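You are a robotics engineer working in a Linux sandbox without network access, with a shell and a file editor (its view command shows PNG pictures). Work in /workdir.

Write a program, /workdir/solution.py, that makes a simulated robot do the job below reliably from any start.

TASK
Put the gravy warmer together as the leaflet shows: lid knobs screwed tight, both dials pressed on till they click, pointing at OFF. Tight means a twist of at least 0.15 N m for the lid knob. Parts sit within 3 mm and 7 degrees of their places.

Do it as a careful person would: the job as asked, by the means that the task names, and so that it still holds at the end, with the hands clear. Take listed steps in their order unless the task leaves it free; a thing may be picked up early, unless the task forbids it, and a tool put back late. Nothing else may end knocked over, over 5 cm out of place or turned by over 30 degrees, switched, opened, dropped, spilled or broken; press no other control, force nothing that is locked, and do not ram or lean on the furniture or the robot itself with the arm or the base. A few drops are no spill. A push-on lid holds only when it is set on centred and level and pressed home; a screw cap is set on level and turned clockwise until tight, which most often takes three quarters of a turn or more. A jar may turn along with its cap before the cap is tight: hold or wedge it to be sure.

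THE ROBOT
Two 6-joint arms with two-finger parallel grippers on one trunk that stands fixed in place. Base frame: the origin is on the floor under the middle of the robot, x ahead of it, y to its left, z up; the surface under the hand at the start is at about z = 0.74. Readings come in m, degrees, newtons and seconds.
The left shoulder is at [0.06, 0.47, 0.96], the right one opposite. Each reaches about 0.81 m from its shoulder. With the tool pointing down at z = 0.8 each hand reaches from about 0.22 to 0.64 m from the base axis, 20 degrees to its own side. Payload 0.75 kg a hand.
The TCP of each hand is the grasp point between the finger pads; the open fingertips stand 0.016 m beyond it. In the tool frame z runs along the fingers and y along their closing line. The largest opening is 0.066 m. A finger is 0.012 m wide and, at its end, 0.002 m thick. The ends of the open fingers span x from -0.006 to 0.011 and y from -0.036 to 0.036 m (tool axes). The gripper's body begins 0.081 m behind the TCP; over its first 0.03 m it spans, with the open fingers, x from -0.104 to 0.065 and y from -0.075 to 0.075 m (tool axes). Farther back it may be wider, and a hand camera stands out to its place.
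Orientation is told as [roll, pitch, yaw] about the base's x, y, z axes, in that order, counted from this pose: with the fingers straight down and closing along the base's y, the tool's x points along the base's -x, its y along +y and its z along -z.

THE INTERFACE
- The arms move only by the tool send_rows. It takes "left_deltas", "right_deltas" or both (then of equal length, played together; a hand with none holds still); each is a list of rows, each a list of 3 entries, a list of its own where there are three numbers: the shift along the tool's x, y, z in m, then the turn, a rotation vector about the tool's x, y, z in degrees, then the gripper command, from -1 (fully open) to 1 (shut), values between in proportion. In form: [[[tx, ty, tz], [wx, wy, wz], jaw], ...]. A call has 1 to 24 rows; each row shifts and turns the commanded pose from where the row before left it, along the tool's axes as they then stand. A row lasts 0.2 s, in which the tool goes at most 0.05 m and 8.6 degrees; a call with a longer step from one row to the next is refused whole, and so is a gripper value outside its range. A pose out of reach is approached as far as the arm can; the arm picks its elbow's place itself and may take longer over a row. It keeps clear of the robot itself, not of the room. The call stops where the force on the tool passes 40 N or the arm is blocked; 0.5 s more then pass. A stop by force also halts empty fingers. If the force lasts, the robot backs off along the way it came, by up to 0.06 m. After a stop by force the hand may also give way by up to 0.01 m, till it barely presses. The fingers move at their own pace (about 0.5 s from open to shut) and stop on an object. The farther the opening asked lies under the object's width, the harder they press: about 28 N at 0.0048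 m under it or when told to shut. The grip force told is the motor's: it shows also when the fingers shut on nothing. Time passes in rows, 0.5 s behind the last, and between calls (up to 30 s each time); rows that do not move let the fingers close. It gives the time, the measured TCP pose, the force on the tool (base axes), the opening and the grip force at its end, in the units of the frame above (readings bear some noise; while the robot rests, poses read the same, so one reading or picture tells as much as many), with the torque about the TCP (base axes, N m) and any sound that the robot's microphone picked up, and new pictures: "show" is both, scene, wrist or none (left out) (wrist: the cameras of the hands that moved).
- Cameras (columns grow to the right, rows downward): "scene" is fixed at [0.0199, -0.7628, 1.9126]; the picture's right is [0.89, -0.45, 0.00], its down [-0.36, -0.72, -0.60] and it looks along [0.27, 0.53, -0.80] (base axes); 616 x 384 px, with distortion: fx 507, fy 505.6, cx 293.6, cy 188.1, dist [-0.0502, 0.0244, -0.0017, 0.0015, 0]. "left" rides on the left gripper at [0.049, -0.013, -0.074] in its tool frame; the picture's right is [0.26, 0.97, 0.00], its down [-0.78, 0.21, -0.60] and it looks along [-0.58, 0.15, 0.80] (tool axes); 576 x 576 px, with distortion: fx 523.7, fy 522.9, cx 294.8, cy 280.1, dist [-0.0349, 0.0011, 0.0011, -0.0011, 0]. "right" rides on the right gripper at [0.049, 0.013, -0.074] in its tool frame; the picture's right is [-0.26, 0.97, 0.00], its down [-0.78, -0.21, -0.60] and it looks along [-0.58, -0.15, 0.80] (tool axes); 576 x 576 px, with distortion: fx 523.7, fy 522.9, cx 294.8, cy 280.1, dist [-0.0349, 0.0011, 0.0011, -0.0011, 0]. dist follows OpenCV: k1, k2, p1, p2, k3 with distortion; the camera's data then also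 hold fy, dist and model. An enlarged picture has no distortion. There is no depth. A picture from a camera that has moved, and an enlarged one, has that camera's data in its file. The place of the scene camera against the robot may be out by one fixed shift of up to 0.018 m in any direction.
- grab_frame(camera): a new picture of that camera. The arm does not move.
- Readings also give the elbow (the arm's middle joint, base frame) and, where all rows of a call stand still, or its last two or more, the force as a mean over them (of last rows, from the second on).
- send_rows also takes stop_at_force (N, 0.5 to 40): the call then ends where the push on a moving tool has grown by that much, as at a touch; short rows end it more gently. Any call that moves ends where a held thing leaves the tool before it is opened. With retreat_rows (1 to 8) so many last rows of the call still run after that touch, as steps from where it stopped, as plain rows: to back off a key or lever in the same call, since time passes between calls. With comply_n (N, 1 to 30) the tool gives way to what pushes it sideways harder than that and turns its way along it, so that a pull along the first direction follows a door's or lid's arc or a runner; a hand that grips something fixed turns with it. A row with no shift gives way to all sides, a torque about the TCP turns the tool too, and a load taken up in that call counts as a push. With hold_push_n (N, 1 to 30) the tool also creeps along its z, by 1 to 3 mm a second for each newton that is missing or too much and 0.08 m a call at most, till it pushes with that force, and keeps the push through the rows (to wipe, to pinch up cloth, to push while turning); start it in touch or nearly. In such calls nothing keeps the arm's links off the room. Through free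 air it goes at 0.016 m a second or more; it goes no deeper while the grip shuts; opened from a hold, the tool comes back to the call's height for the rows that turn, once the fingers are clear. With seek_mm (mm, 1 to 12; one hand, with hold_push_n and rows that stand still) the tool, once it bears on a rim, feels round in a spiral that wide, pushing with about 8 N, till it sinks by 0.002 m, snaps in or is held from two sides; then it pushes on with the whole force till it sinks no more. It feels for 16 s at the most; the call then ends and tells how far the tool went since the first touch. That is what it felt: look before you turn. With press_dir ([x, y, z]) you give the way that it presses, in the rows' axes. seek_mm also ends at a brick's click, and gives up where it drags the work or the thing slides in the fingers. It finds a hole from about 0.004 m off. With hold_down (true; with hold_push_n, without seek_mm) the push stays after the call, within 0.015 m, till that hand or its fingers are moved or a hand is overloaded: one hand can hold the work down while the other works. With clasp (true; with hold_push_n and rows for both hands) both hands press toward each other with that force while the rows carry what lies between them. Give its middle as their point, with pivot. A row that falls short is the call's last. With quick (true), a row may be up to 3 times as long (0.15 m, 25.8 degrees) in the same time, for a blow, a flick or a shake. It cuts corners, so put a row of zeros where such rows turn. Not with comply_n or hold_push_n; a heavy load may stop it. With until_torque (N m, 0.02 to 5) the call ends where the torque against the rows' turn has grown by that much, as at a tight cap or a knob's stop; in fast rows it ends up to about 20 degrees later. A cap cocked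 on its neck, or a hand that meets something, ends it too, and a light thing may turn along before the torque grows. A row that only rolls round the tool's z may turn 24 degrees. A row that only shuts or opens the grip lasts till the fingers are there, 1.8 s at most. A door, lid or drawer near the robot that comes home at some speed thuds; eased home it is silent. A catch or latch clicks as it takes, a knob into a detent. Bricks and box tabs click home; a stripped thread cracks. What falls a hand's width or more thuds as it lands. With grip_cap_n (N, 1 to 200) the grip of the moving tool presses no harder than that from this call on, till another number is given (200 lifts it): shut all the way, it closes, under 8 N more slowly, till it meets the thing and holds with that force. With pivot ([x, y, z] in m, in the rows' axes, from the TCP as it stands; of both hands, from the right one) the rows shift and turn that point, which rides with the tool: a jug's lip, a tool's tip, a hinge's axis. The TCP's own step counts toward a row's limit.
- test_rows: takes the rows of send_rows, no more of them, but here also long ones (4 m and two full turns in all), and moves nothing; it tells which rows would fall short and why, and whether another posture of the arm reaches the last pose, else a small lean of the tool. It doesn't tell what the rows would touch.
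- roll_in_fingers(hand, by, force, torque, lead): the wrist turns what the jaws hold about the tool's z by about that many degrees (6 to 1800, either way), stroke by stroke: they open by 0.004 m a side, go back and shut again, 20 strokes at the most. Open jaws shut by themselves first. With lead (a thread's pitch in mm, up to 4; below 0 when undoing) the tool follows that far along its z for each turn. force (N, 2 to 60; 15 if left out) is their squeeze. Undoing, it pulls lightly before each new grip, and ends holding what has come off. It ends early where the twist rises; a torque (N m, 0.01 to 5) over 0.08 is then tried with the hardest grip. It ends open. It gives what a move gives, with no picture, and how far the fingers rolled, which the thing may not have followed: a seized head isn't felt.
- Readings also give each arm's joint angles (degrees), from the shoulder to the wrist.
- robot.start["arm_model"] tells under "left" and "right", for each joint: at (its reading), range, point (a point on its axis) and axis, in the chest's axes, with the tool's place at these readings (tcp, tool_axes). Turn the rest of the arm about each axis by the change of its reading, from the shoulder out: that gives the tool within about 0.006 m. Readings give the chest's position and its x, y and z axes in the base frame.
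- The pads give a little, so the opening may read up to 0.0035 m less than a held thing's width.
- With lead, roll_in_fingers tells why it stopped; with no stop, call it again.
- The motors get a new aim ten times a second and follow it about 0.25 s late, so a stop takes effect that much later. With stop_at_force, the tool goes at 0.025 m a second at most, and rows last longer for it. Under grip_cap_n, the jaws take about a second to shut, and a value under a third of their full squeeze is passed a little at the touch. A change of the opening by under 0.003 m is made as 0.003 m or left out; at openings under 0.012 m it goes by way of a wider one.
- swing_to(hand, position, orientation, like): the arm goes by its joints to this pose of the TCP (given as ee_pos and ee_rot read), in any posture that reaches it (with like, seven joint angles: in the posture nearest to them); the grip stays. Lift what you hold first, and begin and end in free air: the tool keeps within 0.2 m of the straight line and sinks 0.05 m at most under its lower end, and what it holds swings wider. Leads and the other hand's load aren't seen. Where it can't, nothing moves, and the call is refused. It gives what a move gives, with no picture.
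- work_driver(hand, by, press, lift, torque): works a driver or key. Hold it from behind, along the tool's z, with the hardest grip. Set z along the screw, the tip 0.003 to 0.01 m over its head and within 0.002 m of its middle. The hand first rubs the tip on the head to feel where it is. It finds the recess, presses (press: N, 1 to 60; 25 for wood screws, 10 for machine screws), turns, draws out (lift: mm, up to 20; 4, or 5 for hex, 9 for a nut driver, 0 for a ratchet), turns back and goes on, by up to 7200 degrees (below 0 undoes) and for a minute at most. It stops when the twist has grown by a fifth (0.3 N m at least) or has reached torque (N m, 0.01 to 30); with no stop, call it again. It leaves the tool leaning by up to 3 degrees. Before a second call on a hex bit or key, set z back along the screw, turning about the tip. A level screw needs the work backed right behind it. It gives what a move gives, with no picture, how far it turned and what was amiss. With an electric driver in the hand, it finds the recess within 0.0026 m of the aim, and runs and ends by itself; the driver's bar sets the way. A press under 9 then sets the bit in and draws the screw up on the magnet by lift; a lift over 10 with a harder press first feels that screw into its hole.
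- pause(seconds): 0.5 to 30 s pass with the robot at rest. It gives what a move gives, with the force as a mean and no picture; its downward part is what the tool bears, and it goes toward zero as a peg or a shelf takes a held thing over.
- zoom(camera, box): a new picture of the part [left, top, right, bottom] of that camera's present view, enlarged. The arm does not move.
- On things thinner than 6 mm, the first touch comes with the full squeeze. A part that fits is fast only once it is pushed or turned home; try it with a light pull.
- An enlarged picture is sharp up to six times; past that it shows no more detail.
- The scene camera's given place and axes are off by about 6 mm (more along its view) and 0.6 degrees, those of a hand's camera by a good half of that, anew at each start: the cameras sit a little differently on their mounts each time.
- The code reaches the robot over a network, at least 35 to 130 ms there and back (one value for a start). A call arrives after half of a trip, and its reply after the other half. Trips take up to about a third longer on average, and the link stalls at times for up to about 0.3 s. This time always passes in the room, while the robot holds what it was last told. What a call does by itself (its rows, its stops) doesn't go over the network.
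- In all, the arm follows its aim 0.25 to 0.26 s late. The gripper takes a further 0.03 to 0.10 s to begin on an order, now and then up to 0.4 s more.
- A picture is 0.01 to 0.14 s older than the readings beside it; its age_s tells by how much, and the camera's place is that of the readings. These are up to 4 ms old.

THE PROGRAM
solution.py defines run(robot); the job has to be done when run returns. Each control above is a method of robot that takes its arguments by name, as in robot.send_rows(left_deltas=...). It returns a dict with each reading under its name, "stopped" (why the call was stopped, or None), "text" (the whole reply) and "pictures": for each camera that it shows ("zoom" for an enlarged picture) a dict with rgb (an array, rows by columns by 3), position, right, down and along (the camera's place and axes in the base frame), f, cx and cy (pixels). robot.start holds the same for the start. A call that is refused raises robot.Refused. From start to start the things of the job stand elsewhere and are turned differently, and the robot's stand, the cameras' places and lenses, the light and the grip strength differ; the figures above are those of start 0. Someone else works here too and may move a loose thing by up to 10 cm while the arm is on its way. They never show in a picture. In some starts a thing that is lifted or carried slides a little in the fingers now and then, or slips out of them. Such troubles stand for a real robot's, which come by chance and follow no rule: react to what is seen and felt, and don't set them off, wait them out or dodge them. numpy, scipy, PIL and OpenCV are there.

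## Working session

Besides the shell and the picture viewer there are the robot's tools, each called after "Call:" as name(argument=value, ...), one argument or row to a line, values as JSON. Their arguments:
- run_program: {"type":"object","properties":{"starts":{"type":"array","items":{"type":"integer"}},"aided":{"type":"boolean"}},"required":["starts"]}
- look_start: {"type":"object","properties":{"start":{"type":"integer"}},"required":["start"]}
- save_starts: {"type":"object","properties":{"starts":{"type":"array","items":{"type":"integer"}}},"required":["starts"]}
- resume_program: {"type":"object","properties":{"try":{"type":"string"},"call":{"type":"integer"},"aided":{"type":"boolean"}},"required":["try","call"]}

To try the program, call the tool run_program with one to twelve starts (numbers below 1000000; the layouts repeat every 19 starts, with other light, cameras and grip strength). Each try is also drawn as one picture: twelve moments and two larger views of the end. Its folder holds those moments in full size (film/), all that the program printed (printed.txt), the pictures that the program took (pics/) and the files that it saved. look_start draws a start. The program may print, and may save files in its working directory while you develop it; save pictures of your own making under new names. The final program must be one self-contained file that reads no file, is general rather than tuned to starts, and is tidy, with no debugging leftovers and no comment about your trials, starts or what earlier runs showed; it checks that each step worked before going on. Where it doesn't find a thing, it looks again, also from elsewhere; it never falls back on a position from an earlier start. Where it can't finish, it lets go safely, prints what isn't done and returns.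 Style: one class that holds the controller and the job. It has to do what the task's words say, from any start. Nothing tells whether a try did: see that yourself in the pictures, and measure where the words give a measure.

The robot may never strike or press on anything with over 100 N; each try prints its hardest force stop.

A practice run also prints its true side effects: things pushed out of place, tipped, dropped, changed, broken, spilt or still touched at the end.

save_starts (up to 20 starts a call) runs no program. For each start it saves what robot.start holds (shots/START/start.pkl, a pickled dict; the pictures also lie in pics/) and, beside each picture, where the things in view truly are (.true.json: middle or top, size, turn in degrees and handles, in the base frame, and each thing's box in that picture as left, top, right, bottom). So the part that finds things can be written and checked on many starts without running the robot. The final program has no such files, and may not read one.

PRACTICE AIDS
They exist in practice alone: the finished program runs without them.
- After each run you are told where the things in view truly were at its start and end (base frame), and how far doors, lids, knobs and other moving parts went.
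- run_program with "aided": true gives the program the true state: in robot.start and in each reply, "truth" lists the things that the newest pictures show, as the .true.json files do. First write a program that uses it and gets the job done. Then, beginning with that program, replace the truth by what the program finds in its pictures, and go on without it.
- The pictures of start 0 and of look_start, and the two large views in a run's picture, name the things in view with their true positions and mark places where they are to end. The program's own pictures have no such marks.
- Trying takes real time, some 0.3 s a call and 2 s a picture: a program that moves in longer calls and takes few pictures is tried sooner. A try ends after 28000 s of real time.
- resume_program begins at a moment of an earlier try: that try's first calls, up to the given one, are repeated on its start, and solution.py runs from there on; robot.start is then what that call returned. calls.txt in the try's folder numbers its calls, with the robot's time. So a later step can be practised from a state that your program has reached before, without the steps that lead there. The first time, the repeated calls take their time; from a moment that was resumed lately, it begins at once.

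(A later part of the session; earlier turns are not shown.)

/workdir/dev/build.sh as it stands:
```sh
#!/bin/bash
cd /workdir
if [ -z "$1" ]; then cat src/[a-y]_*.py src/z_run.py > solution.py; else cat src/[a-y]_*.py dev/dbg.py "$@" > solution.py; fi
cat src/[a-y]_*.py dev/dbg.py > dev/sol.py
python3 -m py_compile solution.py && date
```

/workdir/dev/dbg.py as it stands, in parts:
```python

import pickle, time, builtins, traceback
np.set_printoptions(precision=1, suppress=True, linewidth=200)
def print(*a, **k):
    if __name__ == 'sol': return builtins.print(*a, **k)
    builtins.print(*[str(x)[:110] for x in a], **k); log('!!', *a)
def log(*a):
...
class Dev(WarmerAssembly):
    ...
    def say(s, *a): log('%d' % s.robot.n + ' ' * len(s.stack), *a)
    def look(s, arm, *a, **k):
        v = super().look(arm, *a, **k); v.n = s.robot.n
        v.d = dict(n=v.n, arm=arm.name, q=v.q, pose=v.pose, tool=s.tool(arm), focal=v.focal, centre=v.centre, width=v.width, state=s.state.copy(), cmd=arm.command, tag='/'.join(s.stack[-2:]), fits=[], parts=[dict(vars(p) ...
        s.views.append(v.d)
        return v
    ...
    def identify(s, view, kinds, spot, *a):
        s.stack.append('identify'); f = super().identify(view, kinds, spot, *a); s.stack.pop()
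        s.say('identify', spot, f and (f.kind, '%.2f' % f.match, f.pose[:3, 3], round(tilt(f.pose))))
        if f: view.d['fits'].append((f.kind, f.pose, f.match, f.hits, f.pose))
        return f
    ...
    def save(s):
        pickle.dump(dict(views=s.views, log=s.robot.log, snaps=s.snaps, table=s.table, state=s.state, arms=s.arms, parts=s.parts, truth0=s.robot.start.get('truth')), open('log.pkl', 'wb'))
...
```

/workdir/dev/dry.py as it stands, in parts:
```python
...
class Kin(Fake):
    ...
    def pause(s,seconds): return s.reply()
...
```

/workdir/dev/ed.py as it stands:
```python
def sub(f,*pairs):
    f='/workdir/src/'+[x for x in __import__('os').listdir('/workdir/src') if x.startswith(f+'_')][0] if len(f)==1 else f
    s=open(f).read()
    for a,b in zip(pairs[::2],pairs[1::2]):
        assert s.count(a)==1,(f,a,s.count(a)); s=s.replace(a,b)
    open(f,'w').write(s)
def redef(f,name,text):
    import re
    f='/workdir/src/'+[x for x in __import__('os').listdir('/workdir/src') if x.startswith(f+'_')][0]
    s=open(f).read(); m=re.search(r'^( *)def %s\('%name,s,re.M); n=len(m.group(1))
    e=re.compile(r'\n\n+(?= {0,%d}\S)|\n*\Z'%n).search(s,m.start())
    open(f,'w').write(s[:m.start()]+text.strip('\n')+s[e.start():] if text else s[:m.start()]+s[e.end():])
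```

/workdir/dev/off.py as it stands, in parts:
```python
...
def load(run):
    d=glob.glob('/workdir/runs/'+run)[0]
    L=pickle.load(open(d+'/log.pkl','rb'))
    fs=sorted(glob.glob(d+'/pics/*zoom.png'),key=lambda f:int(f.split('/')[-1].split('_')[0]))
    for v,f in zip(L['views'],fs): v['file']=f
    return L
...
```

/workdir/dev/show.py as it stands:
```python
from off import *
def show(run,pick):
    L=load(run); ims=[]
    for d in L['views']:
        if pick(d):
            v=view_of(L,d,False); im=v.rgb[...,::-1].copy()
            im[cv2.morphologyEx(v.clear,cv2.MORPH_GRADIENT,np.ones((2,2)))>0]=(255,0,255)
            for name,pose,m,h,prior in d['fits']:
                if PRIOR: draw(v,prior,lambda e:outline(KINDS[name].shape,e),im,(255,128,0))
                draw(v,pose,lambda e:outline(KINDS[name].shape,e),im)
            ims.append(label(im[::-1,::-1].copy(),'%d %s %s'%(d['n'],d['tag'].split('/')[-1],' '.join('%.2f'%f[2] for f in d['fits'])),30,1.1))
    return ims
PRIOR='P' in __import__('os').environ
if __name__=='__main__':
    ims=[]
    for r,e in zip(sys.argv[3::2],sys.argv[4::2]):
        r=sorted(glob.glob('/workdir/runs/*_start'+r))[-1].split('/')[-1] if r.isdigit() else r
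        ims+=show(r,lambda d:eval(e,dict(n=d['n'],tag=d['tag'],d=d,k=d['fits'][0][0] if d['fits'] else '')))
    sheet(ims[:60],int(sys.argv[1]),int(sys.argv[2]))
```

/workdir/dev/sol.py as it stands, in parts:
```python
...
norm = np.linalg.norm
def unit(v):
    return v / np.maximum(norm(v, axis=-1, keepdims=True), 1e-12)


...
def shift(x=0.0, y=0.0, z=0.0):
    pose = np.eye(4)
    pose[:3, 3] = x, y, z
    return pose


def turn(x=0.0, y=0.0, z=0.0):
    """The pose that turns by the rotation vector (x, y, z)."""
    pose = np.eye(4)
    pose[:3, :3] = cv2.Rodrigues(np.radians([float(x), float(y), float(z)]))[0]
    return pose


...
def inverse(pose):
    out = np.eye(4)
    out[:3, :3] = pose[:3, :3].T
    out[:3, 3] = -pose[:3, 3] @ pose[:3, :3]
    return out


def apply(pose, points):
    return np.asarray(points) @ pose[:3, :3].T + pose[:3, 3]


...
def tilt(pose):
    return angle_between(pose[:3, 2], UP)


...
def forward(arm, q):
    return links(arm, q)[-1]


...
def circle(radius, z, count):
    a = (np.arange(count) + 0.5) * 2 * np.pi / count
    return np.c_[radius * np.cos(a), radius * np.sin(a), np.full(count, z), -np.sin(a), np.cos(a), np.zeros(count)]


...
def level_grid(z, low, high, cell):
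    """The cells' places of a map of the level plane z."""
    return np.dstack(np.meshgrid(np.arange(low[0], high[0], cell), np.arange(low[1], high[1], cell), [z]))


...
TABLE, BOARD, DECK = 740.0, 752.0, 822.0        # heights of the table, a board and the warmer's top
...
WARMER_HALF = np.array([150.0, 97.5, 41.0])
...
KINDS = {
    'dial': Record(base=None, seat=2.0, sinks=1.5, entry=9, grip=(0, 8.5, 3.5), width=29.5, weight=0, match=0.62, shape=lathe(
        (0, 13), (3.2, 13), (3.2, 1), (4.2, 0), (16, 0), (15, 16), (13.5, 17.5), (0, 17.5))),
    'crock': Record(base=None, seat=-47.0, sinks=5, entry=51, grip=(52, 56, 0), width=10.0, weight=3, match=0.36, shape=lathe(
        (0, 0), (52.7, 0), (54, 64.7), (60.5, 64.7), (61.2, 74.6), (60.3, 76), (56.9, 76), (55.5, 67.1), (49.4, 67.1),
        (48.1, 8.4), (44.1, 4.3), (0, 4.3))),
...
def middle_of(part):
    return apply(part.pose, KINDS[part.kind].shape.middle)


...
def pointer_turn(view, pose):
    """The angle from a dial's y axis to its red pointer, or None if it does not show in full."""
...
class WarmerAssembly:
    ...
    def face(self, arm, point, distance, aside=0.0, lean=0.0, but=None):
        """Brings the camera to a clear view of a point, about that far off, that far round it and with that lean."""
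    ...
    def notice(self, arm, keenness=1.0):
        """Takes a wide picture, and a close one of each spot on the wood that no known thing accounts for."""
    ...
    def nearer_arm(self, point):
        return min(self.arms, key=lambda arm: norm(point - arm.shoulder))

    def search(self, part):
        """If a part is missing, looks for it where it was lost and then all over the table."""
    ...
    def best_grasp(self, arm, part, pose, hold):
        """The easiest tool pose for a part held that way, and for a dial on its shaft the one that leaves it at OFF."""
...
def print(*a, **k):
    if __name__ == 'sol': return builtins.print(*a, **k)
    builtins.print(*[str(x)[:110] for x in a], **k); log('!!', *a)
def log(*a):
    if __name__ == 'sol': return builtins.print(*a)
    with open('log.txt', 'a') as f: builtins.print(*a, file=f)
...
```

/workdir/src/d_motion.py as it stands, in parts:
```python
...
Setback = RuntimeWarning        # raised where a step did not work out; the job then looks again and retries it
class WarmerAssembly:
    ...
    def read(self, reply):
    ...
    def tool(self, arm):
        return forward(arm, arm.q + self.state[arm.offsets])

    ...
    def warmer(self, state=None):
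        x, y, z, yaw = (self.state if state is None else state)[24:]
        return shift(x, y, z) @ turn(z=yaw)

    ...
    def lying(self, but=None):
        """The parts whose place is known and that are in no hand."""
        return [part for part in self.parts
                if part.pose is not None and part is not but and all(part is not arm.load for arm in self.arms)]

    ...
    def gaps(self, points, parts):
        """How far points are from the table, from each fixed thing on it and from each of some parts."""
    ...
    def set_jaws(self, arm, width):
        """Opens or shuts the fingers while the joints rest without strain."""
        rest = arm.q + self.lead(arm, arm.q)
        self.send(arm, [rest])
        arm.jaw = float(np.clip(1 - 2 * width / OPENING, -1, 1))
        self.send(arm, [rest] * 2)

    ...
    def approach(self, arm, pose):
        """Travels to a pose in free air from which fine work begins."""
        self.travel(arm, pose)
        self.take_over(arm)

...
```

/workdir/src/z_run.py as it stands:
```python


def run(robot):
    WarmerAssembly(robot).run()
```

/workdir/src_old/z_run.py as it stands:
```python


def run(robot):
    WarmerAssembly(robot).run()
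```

```bash
cd /workdir && for s in 163 158 165; do grep -A16 "not at the fingers" runs/026_start$s/log.txt | grep "identify" | cut -c1-110; done; dev/lg 162 140 166 130; dev/lg 163 95 150 110 | grep -v learn
```

```text
134     identify [491. 299. 757.] ('dial', '0.90', array([482.2, 300.8, 752.9]), 0)
253     identify [392. 377. 757.] ('dial', '0.85', array([389.4, 375.6, 751. ]), 0)
144    m dial 0.84/134  d [-0. -0.2 -0.1] tilt 88.0 [259.9 396.3 753.1] off 125.1 False
146    m dial 0.73/163  d [-0.1 -0.2 -0.6] tilt 88.1 [259.9 396. 752.6] off 125.4 False
147    settle 1 [-0.6 1.6 0.1] [0.5 -0.1 -0.6]
149    closed 28.1
151    m dial 0.81/129  d [-0.2 0.1 0.2] tilt 87.6 [261. 395.3 777.1] off 122.6 False
151   > put_down left t=265
156    m dial 0.83/129  d [0.1 -0. 0.] tilt 90.1 [305.5 315.2 803.7] off -83.6 True
162    glide [1.8 -1. 9.5] F [-16. 10. 24.] e87
163    glide [2.7 -1.1 11.9] F [-14. 8. 32.] e87
166    glide [-1.7 -0.2 -1.4] F [-11. 7. 3.] e79
96    identify [572. -463. 757.] ('collar', '0.83', array([577.5, -466.6, 741.1]), 0)
98   > notice right t=129
100    identify [587.6 -537.6 780.] None
102   > notice right t=135
104    identify [576. -560.8 780.] None
104  > search lidNone t=135
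104  > search lidNone t=135
104  > search collarNone t=135
104  > search collarNone t=135
104  > search knobNone t=135
104  > search knobNone t=135
104  > search dialNone t=135
104  > search dialNone t=135
104  > search dialNone t=135
104  > search dialNone t=135
104  route dial 0 cost 0.8 left lean 20 direct 4.2s
104  route dial 1 cost 1.0 right lean 25 direct 3.1s
104  route dial 0 cost 1.9 left lean 40 direct 3.3s
104  route dial 1 cost 3.4 right lean 45 direct 2.9s
104  > search dial1 t=135
104  > install dial1 t=135
104   route dial 1 cost 1.0 right lean 25 direct 2.2s
104   > inspect right t=135
107   > examine right dial1 t=152
110    m dial 0.90/195  d [-0.5 -1.5 -1.] tilt 0.3 [413. -354.8 751.7] off -132.0 True
110   > pick right dial1 t=157
116    m dial 0.00/179 FAIL d [0. 0. 0.] tilt 0.3 [413. -354.8 751.7] off -132.0 True
!! Setback: the dial is not at the fingers.
116  > recover t=166
121  > search dial1 t=173
121  > install dial1 t=173
121   route dial 1 cost 1.2 right lean 25 direct 1.9s
121   > inspect right t=173
124   > examine right dial1 t=179
128    m dial 0.16/193 FAIL d [0. 0. 0.] tilt 0.3 [413. -354.8 751.7] off -132.1 True
128    > notice right t=184
133    m dial 0.10/146 FAIL d [0. 0. 0.] tilt 0.3 [413. -354.8 751.7] off -132.1 True
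133    > notice right t=190
138    m dial 0.14/199 FAIL d [0. 0. 0.] tilt 0.3 [413. -354.8 751.7] off -132.1 True
138    > notice right t=197
!! Setback: the dial is not where it was.
139  > recover t=197
144  > search dial1 t=205
146   > notice right t=209
148    identify [488. -328. 757.] ('dial', '0.87', array([485.8, -328.8, 751.9]), 0)
148  > install dial1 t=209
148   route dial 1 cost 1.2 right lean 25 direct 1.3s
148   > inspect right t=209
```

```bash
cd /workdir/dev && python3 - <<'E'
from off import *
L=load('026_start162'); a=L['arms'][0]
for e in L['log']:
    if 154<=e['n']<=168 and 'left_joint angles' in e:
        T=forward(a,np.delete(e['left_joint angles'],2)*a.signs+L['state'][:6]); print(e['n'],T[:3,3],'z',T[:3,2].round(2),'y',T[:3,1].round(2),e['left_wrist_force'])
E
cd ..; dev/lg 162 166 182 120 | grep " m \|route"
```

```text
154 [303.  314.1 813.5] z [ 0.2  0.3 -0.9] y [ 1.  -0.2  0.2] [-3.4, 4.4, 3.8]
155 [303.  314.1 813.5] z [ 0.2  0.3 -0.9] y [ 1.  -0.2  0.2] [1.0, -0.4, -2.7]
157 [302.7 314.4 810.4] z [ 0.1  0.3 -0.9] y [ 1.  -0.2  0.1] [-6.3, 5.6, 1.1]
158 [305.6 314.8 801. ] z [-0.1  0.4 -0.9] y [ 1.  -0.2 -0.2] [-7.0, 5.8, 1.2]
159 [307.8 313.9 787.4] z [-0.4  0.4 -0.8] y [ 0.9 -0.2 -0.5] [-8.5, 6.2, 1.8]
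160 [308.9 312.9 777.1] z [-0.6  0.5 -0.7] y [ 0.7 -0.1 -0.7] [-8.3, 5.5, 2.9]
161 [311.9 312.9 781.5] z [-0.7  0.5 -0.5] y [ 0.6 -0.1 -0.8] [-14.1, 8.4, 21.7]
162 [312.7 313.  782.4] z [-0.7  0.5 -0.5] y [ 0.5 -0.1 -0.8] [-16.1, 10.0, 24.2]
163 [313.6 312.6 781.7] z [-0.7  0.5 -0.5] y [ 0.6 -0.1 -0.8] [-13.5, 8.0, 32.3]
164 [313.7 312.5 782.5] z [-0.7  0.5 -0.5] y [ 0.6 -0.1 -0.8] [5.0, -3.1, 0.9]
165 [314.  313.  782.5] z [-0.7  0.5 -0.5] y [ 0.6 -0.1 -0.8] [4.7, -4.4, -0.1]
166 [339.3 295.1 819.2] z [-0.7  0.5 -0.5] y [ 0.5 -0.1 -0.8] [-10.8, 7.0, 3.0]
167 [339.2 295.2 819.5] z [-0.7  0.5 -0.5] y [ 0.5 -0.1 -0.8] [2.0, -0.8, -2.2]
168 [339.2 295.2 819.5] z [-0.7  0.5 -0.5] y [ 0.5 -0.1 -0.8] [1.3, -1.0, -1.8]
173    m dial 0.76/136  d [1.4 0. -10.] tilt 88.6 [306.5 315.8 766.4] off 105.8 True
173   route dial 0 cost 1.5 left lean 45 direct 0.5s
179    m dial 0.73/138  d [0.3 0.3 -0.6] tilt 88.6 [306.8 316.1 765.9] off 106.9 True
```

```bash
cd /workdir/dev && python3 - <<'E'
from ed import *
redef('e','adopt','''
    def adopt(self, part, view, pose):
        """Records a part's pose as seen in a view; a dial that is in no hand gets its pointer along y."""
        holders = [arm for arm in self.arms if arm.load is part]
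        angle = pointer_turn(view, pose) if part.kind == 'dial' and not holders else None
        part.pose, part.pointer_seen = pose @ turn(z=angle or 0), angle is not None
        for arm in holders:
            arm.hold = inverse(self.tool(arm)) @ part.pose
''')
E
cat > slides.py <<'E'
import glob,re,sys,numpy as np
for r in sorted(sum((glob.glob('/workdir/runs/'+a+'_*') for a in sys.argv[1:]),[])):
    held=False; out=[]
    for l in open(r+'/log.txt'):
        if '> pick' in l: held='pre'
        elif 'closed' in l and held=='pre': held='lift'
        elif re.search('> (place|put_down)',l): held='carry'
        elif re.search('> (inspect|examine|recover|start_thread)',l): held=False
        m=re.match(r'(\d+) +m (\w+) (\S+) (FAIL)? d \[(.*?)\] tilt (\S+)',l)
        if m and held in('lift','carry'):
            d=np.linalg.norm(np.array(m[5].split(),float))
            if d>(4 if m[2]=='crock' else 1.5) or m[4]: out.append('%s#%s %s %.0fmm t%.0f%s'%(m[2][:2],m[1],held,d,float(m[6]),'F' if m[4] else ''))
    print(r[-3:],out)
E
python3 slides.py 023 026
```

```text
135 ['cr#263 lift 7mm t7', 'cr#273 carry 4mm t0', 'cr#277 carry 5mm t1', 'cr#312 carry 5mm t0', 'cr#318 carry 5mm t1', 'li#359 carry 3mm t2', 'li#386 lift 2mm t0']
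136 []
137 ['kn#720 lift 2mm t0']
139 []
140 ['di#94 carry 3mm t4', 'cr#316 lift 5mm t3', 'cr#347 lift 4mm t5', 'cr#393 carry 4mm t4', 'co#577 lift 2mm t0']
141 ['li#347 carry 2mm t1', 'li#351 carry 2mm t1', 'co#530 lift 2mm t0']
142 ['kn#849 lift 3mm t0']
146 ['cr#306 lift 5mm t14', 'kn#845 lift 2mm t1']
149 ['di#236 lift 2mm t0', 'di#240 carry 4mm t1', 'cr#320 lift 5mm t5', 'cr#358 carry 10mm t1', 'cr#363 carry 10mm t2', 'li#472 lift 3mm t0', 'kn#828 lift 2mm t0']
150 ['cr#260 carry 4mm t4', 'co#425 carry 2mm t2', 'kn#549 carry 4mm t2']
152 ['cr#298 lift 6mm t5', 'cr#346 lift 7mm t7', 'cr#357 carry 4mm t0', 'li#442 lift 2mm t0', 'co#535 lift 2mm t0']
153 ['di#229 lift 2mm t0']
154 ['cr#331 carry 6mm t0', 'cr#336 carry 4mm t0', 'cr#366 lift 5mm t11', 'li#473 carry 4mm t1']
157 ['co#518 lift 2mm t0']
158 []
162 ['cr#349 lift 4mm t15', 'cr#397 lift 8mm t8', 'kn#629 lift 2mm t0']
163 ['cr#385 carry 4mm t0', 'cr#422 lift 5mm t4', 'kn#664 carry 2mm t0', 'kn#953 carry 3mm t0']
164 []
165 ['cr#409 lift 6mm t14']
166 ['li#430 carry 2mm t0']
167 ['cr#328 lift 9mm t6', 'cr#340 carry 8mm t1', 'cr#345 carry 7mm t0']
170 ['cr#280 lift 5mm t4', 'cr#292 carry 5mm t1', 'cr#297 carry 7mm t1', 'cr#300 carry 4mm t2', 'cr#327 lift 4mm t5', 'li#375 lift 3mm t0', 'li#387 carry 2mm t1', 'co#512 lift 2mm t0']
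```

```bash
cd /workdir/dev && python3 - <<'E'
from ed import *
redef('e','search','''
    def comb(self, arm, part, place):
        """Looks spot by spot for a part round a place on the warmer, where nothing stands out as it does on wood."""
        kind, best = KINDS[part.kind], None
        spots = apply(self.warmer(), level_grid(0, 12 - WARMER_HALF, WARMER_HALF, 18).reshape(-1, 3))
        for spot in sorted(spots[norm((spots - place)[:, :2], axis=1) < 90], key=lambda spot: norm(spot - place)):
            rings = spot + np.array([circle(0.95 * kind.shape.radius, z, 12)[:, :3] for z in range(30)])
            ground = DECK + max(np.flatnonzero(self.gaps(rings, self.lying()).min((0, 2)) < 0), default=0)
            spot = np.r_[spot[:2], ground] + kind.shape.middle
            view = self.look(arm, spot, 1.3 * kind.shape.radius + 20)
            fit = self.identify(view, [part.kind], spot, ground)
            if fit and fit.match > 1.15 * kind.match and all(norm(middle_of(fit) - middle_of(p)) > 9 for p in self.lying()):
                return self.adopt(part, view, fit.pose)

    def search(self, part):
        """If a part is missing, looks for it where it was lost and then all over the table."""
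        near = self.warmer()[:3, 3] if part.lost_at is None else part.lost_at
        places = [near] + sorted((np.array([x, y, BOARD]) for x in (330, 490, 650) for y in np.linspace(-520, 520, 7)),
                                 key=lambda place: norm(place - near))
        for aside, place in product((0, 50, -50), places):
            if part.pose is not None:
                return
            arm = self.nearer_arm(place)
            self.face(arm, np.r_[place[:2], BOARD], 380, aside, -20)
            self.notice(arm, keenness=1.7)
            if part.pose is None and place is part.lost_at:
                self.face(arm, np.r_[place[:2], DECK], 300, aside, -10)
                self.comb(arm, part, place)
        raise Setback(f'a {part.kind} is nowhere to be seen')
'''.replace('kind, best = KINDS[part.kind], None','kind = KINDS[part.kind]'))
E
cat > ydrop.py <<'E'

class Drop(Dev):
    done = ()
    def place(s, arm, seat):
        part = arm.load; r = np.random.default_rng(int(abs(s.state[24]) * 1000) + len(s.done))
        if part.kind not in s.done and part.kind in DROP:
            s.done += (part.kind,)
            goal = s.best_grasp(arm, part, seat, arm.hold) @ arm.hold
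            off = unit((s.tool(arm) - goal)[:2, 3]) * r.choice([0, 25, 45, 70])
            s.approach(arm, shift(*off, KINDS[part.kind].entry + 36) @ goal @ inverse(arm.hold))
            s.say('DROP', part.kind, off, (inverse(s.warmer()) @ part.pose)[:3, 3])
            s.set_jaws(arm, KINDS[part.kind].width + 8); s.read(s.robot.pause(seconds=2))
            raise Setback('forced drop')
        return super().place(arm, seat)
    def comb(s, arm, part, place):
        s.say('> comb', part.kind); s.stack.append('comb'); super().comb(arm, part, place); s.stack.pop()
        for t in s.robot.truth:
            if t['name'].endswith(part.kind): s.say('TRUE', apply(inverse(s.warmer()), np.array(t['centre']) * 1000), t['tilt'])
        s.say('COMBED', part.pose is not None and (apply(inverse(s.warmer()), middle_of(part)), round(tilt(part.pose))))
    def search(s, part):
        if getattr(part, 'gone', 0): raise Setback('gone')
        try: super().search(part)
        except Setback: part.gone = 1; raise
DROP = 'dial', 'lid', 'collar', 'knob'
def run(robot):
    j = Drop(robot)
    try: j.run()
    except Exception: log(traceback.format_exc()); raise
    finally: j.save(); log('END', j.robot.n, j.robot.t)
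E
sed -i 's/^    builtins.print(\*\[str(x)\[:110\] for x in a\], \*\*k); log/    if not QUIET or "Setback" not in str(a[0]): builtins.print(*[str(x)[:160] for x in a], **k)\n    log/; s/^import pickle, time, builtins, traceback/&\nQUIET = False/' dbg.py; echo "QUIET = True" >> ydrop.py; cd .. && dev/build.sh dev/ydrop.py
```

```text
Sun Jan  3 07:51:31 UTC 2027
```

Call:
run_program(
  starts=[152,153,157,163,164,167],
  aided=true,
)

```text
start 152: the program crashed; ended at 1279 s after 849 calls; force stops 0; side effects: none; picture: runs/027_start152/film.png
truly, at the start (base frame, m): gravy warmer middle [0.463, -0.012, 0.786], turned -16.0 degrees; red crock middle [0.565, 0.296, 0.79], turned -94.0 degrees; crock lid middle [0.352, 0.32, 0.772], turned -120.0 degrees; knob collar middle [0.574, 0.429, 0.757], turned 109.0 degrees; cream crock middle [0.555, -0.247, 0.79], turned -90.0 degrees; crock lid middle [0.402, -0.247, 0.772], turned -90.0 degrees; knob collar middle [0.62, -0.341, 0.757], turned -37.0 degrees; lid knob middle [0.497, 0.416, 0.765], turned -94.0 degrees; heat dial middle [0.385, 0.473, 0.749], turned 70.0 degrees; lid knob middle [0.509, -0.374, 0.765], turned -54.0 degrees; heat dial middle [0.42, -0.44, 0.749], turned -100.0 degrees; right crock board middle [0.48, -0.285, 0.746], turned -90.0 degrees; left crock board middle [0.492, 0.339, 0.746], turned -94.0 degrees
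truly, at the end (base frame, m): gravy warmer middle [0.462, -0.013, 0.786], turned -16.0 degrees; red crock middle [0.398, 0.03, 0.808], turned -140.0 degrees; crock lid middle [0.397, 0.031, 0.858], turned -75.0 degrees; knob collar middle [0.574, 0.429, 0.757], turned 109.0 degrees; cream crock middle [0.542, -0.011, 0.808], turned -21.0 degrees; crock lid middle [0.475, -0.098, 0.856], turned -150.0 degrees; knob collar middle [0.398, 0.031, 0.865], turned 0.0 degrees; lid knob middle [0.447, 0.386, 0.765], turned 0.0 degrees; heat dial middle [0.371, -0.06, 0.831], turned -16.0 degrees; lid knob middle [0.509, -0.374, 0.765], turned -54.0 degrees; heat dial middle [0.516, -0.1, 0.831], turned -16.0 degrees; blue napkin middle [0.496, -0.59, 0.759], its own corners [[0.532, -0.485, 0.741], [0.586, -0.597, 0.741], [0.407, -0.671, 0.742], [0.48, -0.6, 0.784]], 24% lying open; right crock board middle [0.48, -0.285, 0.746], turned -90.0 degrees; left crock board middle [0.492, 0.339, 0.746], turned -94.0 degrees
 "solution.py", line 1869, in run
    try: j.run()
         ~~~~~^^
  File "solution.py", line 1732, in run
    self.assemble()
    ~~~~~~~~~~~~~^^
  File "solution.py", line 1720, in assemble
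    self.persist(self.install, part)
    ~~~~~~~~~~~~^^^^^^^^^^^^^^^^^^^^
  File "solution.py", line 1684, in persist
    return step(part)
  File "solution.py", line 1834, in f
    try: return getattr(WarmerAssembly, name)(s, *a, **k)
                ~~~~~~~~~~~~~~~~~~~~~~~~~~~~~^^^^^^^^^^^^
  File "solution.py", line 1659, in install
    self.inspect(self.nearer_arm(middle_of(part)), part.station, part)
    ~~~~~~~~~~~~^^^^^^^^^^^^^^^^^^^^^^^^^^^^^^^^^^^^^^^^^^^^^^^^^^^^^^
  File "solution.py", line 1834, in f
    try: return getattr(WarmerAssembly, name)(s, *a, **k)
                ~~~~~~~~~~~~~~~~~~~~~~~~~~~~~^^^^^^^^^^^^
  File "solution.py", line 1641, in inspect
    unseen = [layer for layer in self.pile(part) if not self.measure(arm, layer, NEAR, FAR)]
                                                        ~~~~~~~~~~~~^^^^^^^^^^^^^^^^^^^^^^^
  File "solution.py", line 1787, in measure
    b = part.pose; m = middle_of(part); ok = super().measure(arm, part, *a); t = s.true(part.kind, m)
                                             ~~~~~~~~~~~~~~~^^^^^^^^^^^^^^^
  File "solution.py", line 1079, in measure
    fit = self.fit_part(view, part.kind, part.pose, leeway(part.pose, pivot, lean, stray, height), part, rounds=2)
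  File "solution.py", line 1778, in fit_part
    f = super().fit_part(view, kind, pose, *a, **k); s.last = f
  File "solution.py", line 1061, in fit_part
    fit = fit_pose(view, model, pose, spread, self.rng, rounds)
  File "solution.py", line 1750, in fit_pose
    LAST[0] = _fit_pose(*a, **k); return LAST[0]
              ~~~~~~~~~^^^^^^^^^
  File "solution.py", line 374, in fit_pose
    fits = [refine_pose(view, model, search_pose(view, model, expected, spread, rng), expected, spread)
                                     ~~~~~~~~~~~^^^^^^^^^^^^^^^^^^^^^^^^^^^^^^^^^^^^
  File "solution.py", line 309, in search_pose
    seen = seen_edges(view, pose, edges)
  File "solution.py", line 299, in seen_edges
    clear = (sample(view.clear, pixels) > 0) & (points[:, 2] > 10)
             ~~~~~~^^^^^^^^^^^^^^^^^^^^
  File "solution.py", line 257, in sample
    values = cv2.remap(image, grid, None, cv2.INTER_LINEAR)
cv2.error: OpenCV(4.12.0) /io/opencv/modules/imgproc/src/imgwarp.cpp:1703: error: (-215:Assertion failed) !_map1.empty() in function 'remap'

start 153: the program ran to its end; ended at 2365 s after 1446 calls; force stops 0; side effects: none; picture: runs/027_start153/film.png
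truly, at the start (base frame, m): gravy warmer middle [0.467, 0.042, 0.786], turned -92.0 degrees; red crock middle [0.647, 0.386, 0.786], turned -10.0 degrees; crock lid middle [0.39, 0.286, 0.772], turned -89.0 degrees; knob collar middle [0.541, 0.404, 0.757], turned -89.0 degrees; cream crock middle [0.549, -0.257, 0.79], turned -93.0 degrees; crock lid middle [0.357, -0.298, 0.772], turned -159.0 degrees; knob collar middle [0.602, -0.385, 0.757], turned -111.0 degrees; lid knob middle [0.486, 0.412, 0.765], turned 71.0 degrees; heat dial middle [0.328, 0.417, 0.761], turned 134.0 degrees; lid knob middle [0.494, -0.409, 0.765], turned -83.0 degrees; heat dial middle [0.465, -0.468, 0.749], turned -40.0 degrees; left crock board middle [0.468, 0.325, 0.746], turned -89.0 degrees; right crock board middle [0.485, -0.331, 0.746], turned -83.0 degrees
truly, at the end (base frame, m): gravy warmer middle [0.467, 0.042, 0.786], turned -92.0 degrees; red crock middle [0.494, 0.117, 0.808], turned -120.0 degrees; crock lid middle [0.495, 0.117, 0.858], turned 110.0 degrees; knob collar middle [0.494, 0.117, 0.865], turned 36.0 degrees; cream crock middle [0.488, -0.033, 0.808], turned -116.0 degrees; crock lid middle [0.489, -0.034, 0.858], turned -143.0 degrees; knob collar middle [0.489, -0.033, 0.865], turned -174.0 degrees; lid knob middle [0.495, 0.117, 0.883], turned 138.0 degrees; heat dial middle [0.4, 0.119, 0.831], turned -93.0 degrees; lid knob middle [0.489, -0.034, 0.883], turned -109.0 degrees; heat dial middle [0.395, -0.031, 0.831], turned -92.0 degrees; blue napkin middle [0.496, -0.59, 0.759], its own corners [[0.532, -0.485, 0.741], [0.586, -0.597, 0.741], [0.407, -0.671, 0.742], [0.48, -0.6, 0.784]], 24% lying open; left crock board middle [0.468,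 0.325, 0.746], turned -89.0 degrees; right crock board middle [0.485, -0.331, 0.746], turned -83.0 degrees
The gravy warmer is put together.

start 157: the program crashed; ended at 1629 s after 1079 calls; force stops 0; side effects: none; picture: runs/027_start157/film.png
truly, at the start (base frame, m): gravy warmer middle [0.495, 0.035, 0.786], turned -93.0 degrees; red crock middle [0.596, 0.3, 0.79], turned -89.0 degrees; crock lid middle [0.443, 0.297, 0.772], turned -89.0 degrees; knob collar middle [0.608, 0.398, 0.757], turned 27.0 degrees; cream crock middle [0.577, -0.217, 0.79], turned -91.0 degrees; crock lid middle [0.378, -0.257, 0.772], turned 25.0 degrees; knob collar middle [0.467, -0.162, 0.757], turned -96.0 degrees; lid knob middle [0.55, 0.411, 0.765], turned 45.0 degrees; heat dial middle [0.408, 0.419, 0.761], turned -41.0 degrees; lid knob middle [0.569, -0.433, 0.753], turned 12.0 degrees; heat dial middle [0.392, -0.373, 0.756], turned 60.0 degrees; left crock board middle [0.521, 0.337, 0.746], turned -89.0 degrees; right crock board middle [0.502, -0.254, 0.746], turned -91.0 degrees
truly, at the end (base frame, m): gravy warmer middle [0.495, 0.035, 0.786], turned -92.0 degrees; red crock middle [0.522, 0.108, 0.808], turned -103.0 degrees; crock lid middle [0.523, 0.107, 0.858], turned -62.0 degrees; knob collar middle [0.523, 0.106, 0.865], turned 26.0 degrees; cream crock middle [0.514, -0.041, 0.808], turned -95.0 degrees; crock lid middle [0.461, -0.207, 0.77], turned 174.0 degrees; knob collar middle [0.475, -0.181, 0.757], turned -82.0 degrees; lid knob middle [0.729, 0.102, 0.756], turned -90.0 degrees; heat dial middle [0.428, 0.113, 0.831], turned -92.0 degrees; lid knob middle [0.569, -0.433, 0.753], turned 12.0 degrees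; heat dial middle [0.422, -0.037, 0.831], turned -92.0 degrees; left crock board middle [0.521, 0.337, 0.746], turned -89.0 degrees; blue napkin middle [0.546, -0.59, 0.759], its own corners [[0.582, -0.485, 0.741], [0.636, -0.597, 0.741], [0.457, -0.671, 0.742], [0.53, -0.6, 0.784]], 24% lying open; right crock board middle [0.502, -0.254, 0.746], turned -91.0 degrees
 "solution.py", line 1869, in run
    try: j.run()
         ~~~~~^^
  File "solution.py", line 1732, in run
    self.assemble()
    ~~~~~~~~~~~~~^^
  File "solution.py", line 1720, in assemble
    self.persist(self.install, part)
    ~~~~~~~~~~~~^^^^^^^^^^^^^^^^^^^^
  File "solution.py", line 1684, in persist
    return step(part)
  File "solution.py", line 1834, in f
    try: return getattr(WarmerAssembly, name)(s, *a, **k)
                ~~~~~~~~~~~~~~~~~~~~~~~~~~~~~^^^^^^^^^^^^
  File "solution.py", line 1659, in install
    self.inspect(self.nearer_arm(middle_of(part)), part.station, part)
    ~~~~~~~~~~~~^^^^^^^^^^^^^^^^^^^^^^^^^^^^^^^^^^^^^^^^^^^^^^^^^^^^^^
  File "solution.py", line 1834, in f
    try: return getattr(WarmerAssembly, name)(s, *a, **k)
                ~~~~~~~~~~~~~~~~~~~~~~~~~~~~~^^^^^^^^^^^^
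  File "solution.py", line 1641, in inspect
    unseen = [layer for layer in self.pile(part) if not self.measure(arm, layer, NEAR, FAR)]
                                                        ~~~~~~~~~~~~^^^^^^^^^^^^^^^^^^^^^^^
  File "solution.py", line 1787, in measure
    b = part.pose; m = middle_of(part); ok = super().measure(arm, part, *a); t = s.true(part.kind, m)
                                             ~~~~~~~~~~~~~~~^^^^^^^^^^^^^^^
  File "solution.py", line 1079, in measure
    fit = self.fit_part(view, part.kind, part.pose, leeway(part.pose, pivot, lean, stray, height), part, rounds=2)
  File "solution.py", line 1778, in fit_part
    f = super().fit_part(view, kind, pose, *a, **k); s.last = f
  File "solution.py", line 1061, in fit_part
    fit = fit_pose(view, model, pose, spread, self.rng, rounds)
  File "solution.py", line 1750, in fit_pose
    LAST[0] = _fit_pose(*a, **k); return LAST[0]
              ~~~~~~~~~^^^^^^^^^
  File "solution.py", line 374, in fit_pose
    fits = [refine_pose(view, model, search_pose(view, model, expected, spread, rng), expected, spread)
                                     ~~~~~~~~~~~^^^^^^^^^^^^^^^^^^^^^^^^^^^^^^^^^^^^
  File "solution.py", line 309, in search_pose
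    seen = seen_edges(view, pose, edges)
  File "solution.py", line 299, in seen_edges
    clear = (sample(view.clear, pixels) > 0) & (points[:, 2] > 10)
             ~~~~~~^^^^^^^^^^^^^^^^^^^^
  File "solution.py", line 257, in sample
    values = cv2.remap(image, grid, None, cv2.INTER_LINEAR)
cv2.error: OpenCV(4.12.0) /io/opencv/modules/imgproc/src/imgwarp.cpp:1703: error: (-215:Assertion failed) !_map1.empty() in function 'remap'

start 163: the program ran to its end; ended at 2418 s after 1568 calls; force stops 0; side effects: none; picture: runs/027_start163/film.png
truly, at the start (base frame, m): gravy warmer middle [0.555, 0.023, 0.786], turned -91.0 degrees; red crock middle [0.594, 0.293, 0.79], turned -92.0 degrees; crock lid middle [0.425, 0.312, 0.772], turned 102.0 degrees; knob collar middle [0.617, 0.418, 0.757], turned 73.0 degrees; cream crock middle [0.602, -0.215, 0.79], turned 10.0 degrees; crock lid middle [0.396, -0.238, 0.772], turned -94.0 degrees; knob collar middle [0.575, -0.464, 0.745], turned -139.0 degrees; lid knob middle [0.537, 0.398, 0.765], turned 0.0 degrees; heat dial middle [0.46, 0.407, 0.761], turned 75.0 degrees; lid knob middle [0.518, -0.417, 0.753], turned 85.0 degrees; heat dial middle [0.41, -0.354, 0.761], turned 41.0 degrees; right crock board middle [0.53, -0.285, 0.746], turned -90.0 degrees; blue napkin middle [0.546, -0.59, 0.759], its own corners [[0.582, -0.485, 0.741], [0.636, -0.597, 0.741], [0.457, -0.671, 0.742], [0.53, -0.6, 0.784]], 24% lying open
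truly, at the end (base frame, m): gravy warmer middle [0.555, 0.023, 0.786], turned -91.0 degrees; red crock middle [0.58, 0.097, 0.808], turned -115.0 degrees; crock lid middle [0.581, 0.097, 0.858], turned -27.0 degrees; knob collar middle [0.58, 0.097, 0.865], turned -157.0 degrees; cream crock middle [0.577, -0.052, 0.808], turned -60.0 degrees; crock lid middle [0.579, -0.052, 0.858], turned 115.0 degrees; knob collar middle [0.579, -0.052, 0.865], turned 130.0 degrees; lid knob middle [0.581, 0.097, 0.883], turned 101.0 degrees; heat dial middle [0.486, 0.099, 0.831], turned -91.0 degrees; lid knob middle [0.579, -0.052, 0.883], turned 63.0 degrees; heat dial middle [0.484, -0.051, 0.831], turned -89.0 degrees; blue napkin middle [0.546, -0.59, 0.759], its own corners [[0.582, -0.485, 0.741], [0.636, -0.597, 0.741], [0.457, -0.671, 0.742], [0.53, -0.6, 0.784]], 24% lying open; left crock board middle [0.52, 0.334, 0.746], turned -92.0 degrees; right crock board middle [0.53, -0.285, 0.746], turned -90.0 degrees
The gravy warmer is put together.

start 164: the program ran to its end; ended at 3167 s after 1954 calls; force stops 1, the hardest at 40 N; side effects: none; picture: runs/027_start164/film.png
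truly, at the start (base frame, m): gravy warmer middle [0.417, -0.013, 0.786], turned -83.0 degrees; red crock middle [0.564, 0.341, 0.786], turned 46.0 degrees; crock lid middle [0.311, 0.244, 0.772], turned -88.0 degrees; cream crock middle [0.452, -0.282, 0.79], turned -91.0 degrees; crock lid middle [0.299, -0.28, 0.772], turned -91.0 degrees; knob collar middle [0.331, -0.472, 0.745], turned -176.0 degrees; lid knob middle [0.386, 0.362, 0.765], turned -88.0 degrees; heat dial middle [0.325, 0.402, 0.756], turned -9.0 degrees; lid knob middle [0.48, -0.48, 0.753], turned -173.0 degrees; heat dial middle [0.317, -0.393, 0.761], turned 44.0 degrees; left crock board middle [0.388, 0.284, 0.746], turned -88.0 degrees; right crock board middle [0.377, -0.319, 0.746], turned -91.0 degrees; warmer leaflet middle [0.688, -0.049, 0.873], turned -80.0 degrees
truly, at the end (base frame, m): gravy warmer middle [0.418, -0.013, 0.786], turned -83.0 degrees; red crock middle [0.431, 0.065, 0.808], turned 14.0 degrees; crock lid middle [0.392, 0.269, 0.77], turned 65.0 degrees; knob collar middle [0.434, 0.366, 0.757], turned -166.0 degrees; cream crock middle [0.626, -0.436, 0.778], turned -131.0 degrees; crock lid middle [0.299, -0.28, 0.772], turned -91.0 degrees; knob collar middle [0.331, -0.472, 0.745], turned -176.0 degrees; lid knob middle [0.386, 0.362, 0.765], turned -88.0 degrees; heat dial middle [0.338, 0.053, 0.831], turned -84.0 degrees; lid knob middle [0.48, -0.48, 0.753], turned -173.0 degrees; heat dial middle [0.443, -0.071, 0.779], turned -157.0 degrees; right crock board middle [0.377, -0.319, 0.746], turned -91.0 degrees; blue napkin middle [0.396, -0.64, 0.759], its own corners [[0.432, -0.535, 0.741], [0.486, -0.647, 0.741], [0.307, -0.721, 0.742],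 [0.38, -0.65, 0.784]], 24% lying open; left crock board middle [0.388, 0.284, 0.746], turned -88.0 degrees
Not done: the dial on the cream side is not in its place.
Not done: the crock on the cream side is not in its place.
Not done: the lid on the red side is not in

start 167: the program ran to its end; ended at 1472 s after 781 calls; force stops 0; side effects: warm crock cream is still touched; picture: runs/027_start167/film.png
truly, at the start (base frame, m): gravy warmer middle [0.485, 0.004, 0.786], turned 168.0 degrees; red crock middle [0.542, 0.253, 0.79], turned -16.0 degrees; crock lid middle [0.345, 0.32, 0.772], turned -158.0 degrees; knob collar middle [0.559, 0.403, 0.757], turned -104.0 degrees; cream crock middle [0.572, -0.236, 0.79], turned 92.0 degrees; crock lid middle [0.343, -0.283, 0.772], turned 30.0 degrees; knob collar middle [0.562, -0.33, 0.757], turned -150.0 degrees; lid knob middle [0.486, 0.421, 0.765], turned -104.0 degrees; heat dial middle [0.37, 0.493, 0.756], turned 165.0 degrees; lid knob middle [0.448, -0.438, 0.753], turned -3.0 degrees; heat dial middle [0.392, -0.432, 0.756], turned 160.0 degrees; right crock board middle [0.49, -0.312, 0.746], turned -90.0 degrees; left crock board middle [0.467, 0.345, 0.746], turned -104.0 degrees
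truly, at the end (base frame, m): gravy warmer middle [0.485, 0.004, 0.786], turned 168.0 degrees; red crock middle [0.553, -0.035, 0.808], turned -90.0 degrees; crock lid middle [0.345, 0.32, 0.772], turned -158.0 degrees; knob collar middle [0.559, 0.403, 0.757], turned -104.0 degrees; cream crock middle [0.621, -0.262, 1.117], turned -172.0 degrees; crock lid middle [0.343, -0.283, 0.772], turned 30.0 degrees; knob collar middle [0.562, -0.33, 0.757], turned -150.0 degrees; lid knob middle [0.486, 0.421, 0.765], turned -104.0 degrees; heat dial middle [0.573, 0.057, 0.831], turned 168.0 degrees; lid knob middle [0.448, -0.438, 0.753], turned -3.0 degrees; heat dial middle [0.424, 0.02, 0.779], turned -51.0 degrees; left crock board middle [0.467, 0.345, 0.746], turned -104.0 degrees; right crock board middle [0.49, -0.312, 0.746], turned -90.0 degrees; warmer leaflet middle [0.811, -0.018, 0.873], turned -80.0 degrees
Not done: the dial on the cream side is not in its place.
Not done: the crock on the cream side is not in its place.
Not done: the lid on the red side is not in
```

```bash
cd /workdir
for s in 152 153 157 163 164 167; do echo == $s; awk '$1 ~ /^[0-9]+$/ {n=$1} /DROP|COMBED/{print} /!! Setback/{print n,$0}' runs/027_start$s/log.txt | grep -v "forced\|gone" | sed -E 's/\[ +/[/g; s/ +\]/]/g; s/ +/ /g; s/!! Setback: the//; s/array//' | awk '{k=$0; sub(/^[0-9]+/,"",k); if(k==p){c++} else {printf "%s; %s", (c?" x" c+1:""), substr($0,1,75); c=0}; p=k} END{print ""}'; done
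```

```text
== 152
; 132 DROP dial [0.2 25.] [-80.8 -45.4 47.4]; 149 COMBED (([-80.5, -44.2, 7.5]), 0); 432 DROP lid [-34.5 -60.9] [58.3 -45.8 62.5]; 448 COMBED (([34.9, -79.9, 33.5]), 16); 483  warmer does not show from near by. x7; 692 DROP collar [23.6 -38.3] [-40.7 -8.8 91.4]; 708 COMBED (([-44.1, -7.2, 27.9]), 10); 784 DROP knob [16.3 68.1] [-76.4 91.6 93.]; 842 COMBED (([-48.4, -7.4, -10.7]), 0)
== 153
; 132 DROP dial [3.7 -24.7] [96.9 -65.7 46.6]; 148 COMBED (([96. , -66.1, 7.9]), 0); 463  right arm was stopped: stopped in row 7 (right hand): the held thing l; 589 DROP collar [20.6 -66.9] [140.5 44.4 93.8]; 640 COMBED False; 761 DROP knob [0.1 -45.] [120.9 22.9 90.1]; 824 COMBED False
== 157
; 126 DROP dial [-4. -44.8] [121.8 -74.7 45.4]; 142 COMBED (([121.2, -74.3, 8.2]), 0); 442 DROP lid [-38.2 -58.7] [134.9 -14.8 60.5]; 496 COMBED False x3; 837 !! Setback: a lid is nowhere to be seen.; 937 DROP collar [6.9 24.] [-96.7 27.7 91.5]; 953 COMBED (([-115.2, 28.3, 27.7]), 7); 1034 DROP knob [3.9 44.8] [-118. 26.7 91.9]; 1072 COMBED (([-47.9, 49.4, -9.7]), 1)
== 163
; 125 DROP dial [-11.2 -43.6] [119.5 -82.2 45.3]; 143 COMBED (([117.3, -80.9, 8.]), 0); 461 DROP lid [-18.1 -17.3] [92. 4.6 61.9]; 477 COMBED (([79.1, 16.4, 40.7]), 12); 596 DROP collar [4.5 44.8] [-118.8 27.4 93.9]; 612 COMBED (([-117.2, 28.1, 26.5]), 9); 675  collar does not show in the fingers.; 818 DROP knob [-8.4 -44.2] [116.1 15. 93.5]; 886 COMBED False; 1234  knob is not where it was.
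== 164
; 127 DROP dial [-0. -0.] [75.6 -70.4 46.8]; 191 COMBED False; 298 COMBED (([68.1, 2.2, -44.5]), 0); 308  right arm cannot get at the dial. x3; 369  dial is not where it was.; 384 COMBED (([68.4, 4.2, -44.]), 0); 395  right arm cannot get at the dial.; 422  dial is not where it was.; 435 COMBED (([68.6, 3.9, -44.3]), 0); 457  dial is not where it was.; 704  crock does not go down. x6; 1345  right arm was stopped: stopped in row 7 (right hand): the force on th; 1488  crock does not go down.; 1537 DROP lid [-38.7 58.3] [-142.1 -4.7 64.8]; 1595 COMBED False x3; 1911 !! Setback: a lid is nowhere to be seen.
== 167
; 129 DROP dial [-4.1 -69.9] [63.2 -1.3 45.2]; 148 COMBED (([62.4, -0.4, -44.4]), 0); 159  right arm cannot get at the dial. x4; 226  left arm cannot get at the dial. x3; 519  crock does not go down.; 522  right arm cannot get at the crock.
```

```bash
cd /workdir && dev/lg 152 448 484 110 | head -24; dev/lg 153 455 475 120 | head -16;  dev/lg 157 442 456 120 | head -12; dev/lg 164 1537 1552 120 | head -8; cd dev; python3 show.py 4 360 027_start152 "n in (448,452,455,842)" 027_start157 "450<n<456 and 'notice' in tag" 027_start164 "1545<n<1552 and 'notice' in tag" 027_start167 "n==148"
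```

```text
448    identify [507.8 -68.1 857.7] ('lid', '0.85', array([480.8, -88. , 835.7]), 16)
448   TRUE [-189.1 286.5 -50.] 0
448   TRUE [35.8 -86.7 34.] 17
448   COMBED (array([34.9, -79.9, 33.5]), 16)
448  > install lid1 t=648
448   > inspect right lid1 t=648
451    learn False 0.79/53 [0. 0. 0. 0.]
451    > find_warmer t=651
454     learn True 0.86/160 [-0.6 0.1 0. -0.1]
457    learn False 0.40/14 [0. 0. 0. 0.]
457    > find_warmer t=661
460     learn True 0.88/161 [0. -0. -0. 0.]
463    learn True 0.90/83 [0.1 0.1 -0. 0.]
464    m crock 0.68/315  d [-0.2 0. -0.3] tilt 0.3 w [76.6 23.3 -51.6] T [0.4 -9.2 -0.5] 0 -21.0
465    m lid 0.79/286  d [0.3 -0.4 0.6] tilt 16.8 w [39.4 -75.9 14.3] T [-0.6 -6.6 -0.2] 17 -150.0
465   route lid 1 cost 3.7 right lean 50 direct 0.4s
465   > inspect right crock1 t=671
468    learn False 0.75/36 [0. 0. 0. 0.]
468    > find_warmer t=677
471     learn True 0.84/158 [-0. 0.2 -0. 0.1]
474    learn False 0.40/14 [0. 0. 0. 0.]
474    > find_warmer t=687
477     learn True 0.86/160 [0.1 -0. -0. -0.]
480    learn False 0.90/50 [0. 0. 0. 0.]
455    m lid 0.81/361  d [-0.1 -0.3 -0.4] tilt 0.3 [357.4 -301. 751.6] T [-0.5 3. -0.3] 0 -159.0
457    m lid 0.77/359  d [-0.2 -0.2 -0.2] tilt 0.3 [357.2 -301.2 751.4] T [-0.3 3.2 -0.1] 0 -159.0
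459    settle 2 [1.5 1.6 3.2] [0. 0.4 1.1]
461    closed 16.8
463    m lid 0.67/286  d [0.3 0.2 -0.1] tilt 0.1 [359.8 -299.3 776.7] T [-0.7 3.3 0.6] 0 -159.0
   #464 STOPPED stopped in row 7 (right hand): the held thing left the tool; the commanded pose is now the measured one
!! Setback: the right arm was stopped: stopped in row 7 (right hand): the held thing left the tool; the commanded pose i
465  > recover t=665
472  > search lid1 t=673
474   > notice right t=678
442   DROP lid [-38.2 -58.7] [134.9 -14.8 60.5]
!! Setback: forced drop.
445  > recover t=630
452  > search lid1 t=638
454   > notice right t=642
1537   DROP lid [-38.7 58.3] [-142.1 -4.7 64.8]
!! Setback: forced drop.
1540  > recover t=2571
1547  > search lid0 t=2580
1549   > notice left t=2585
1551    identify [425.2 -444.8 780.] None
```

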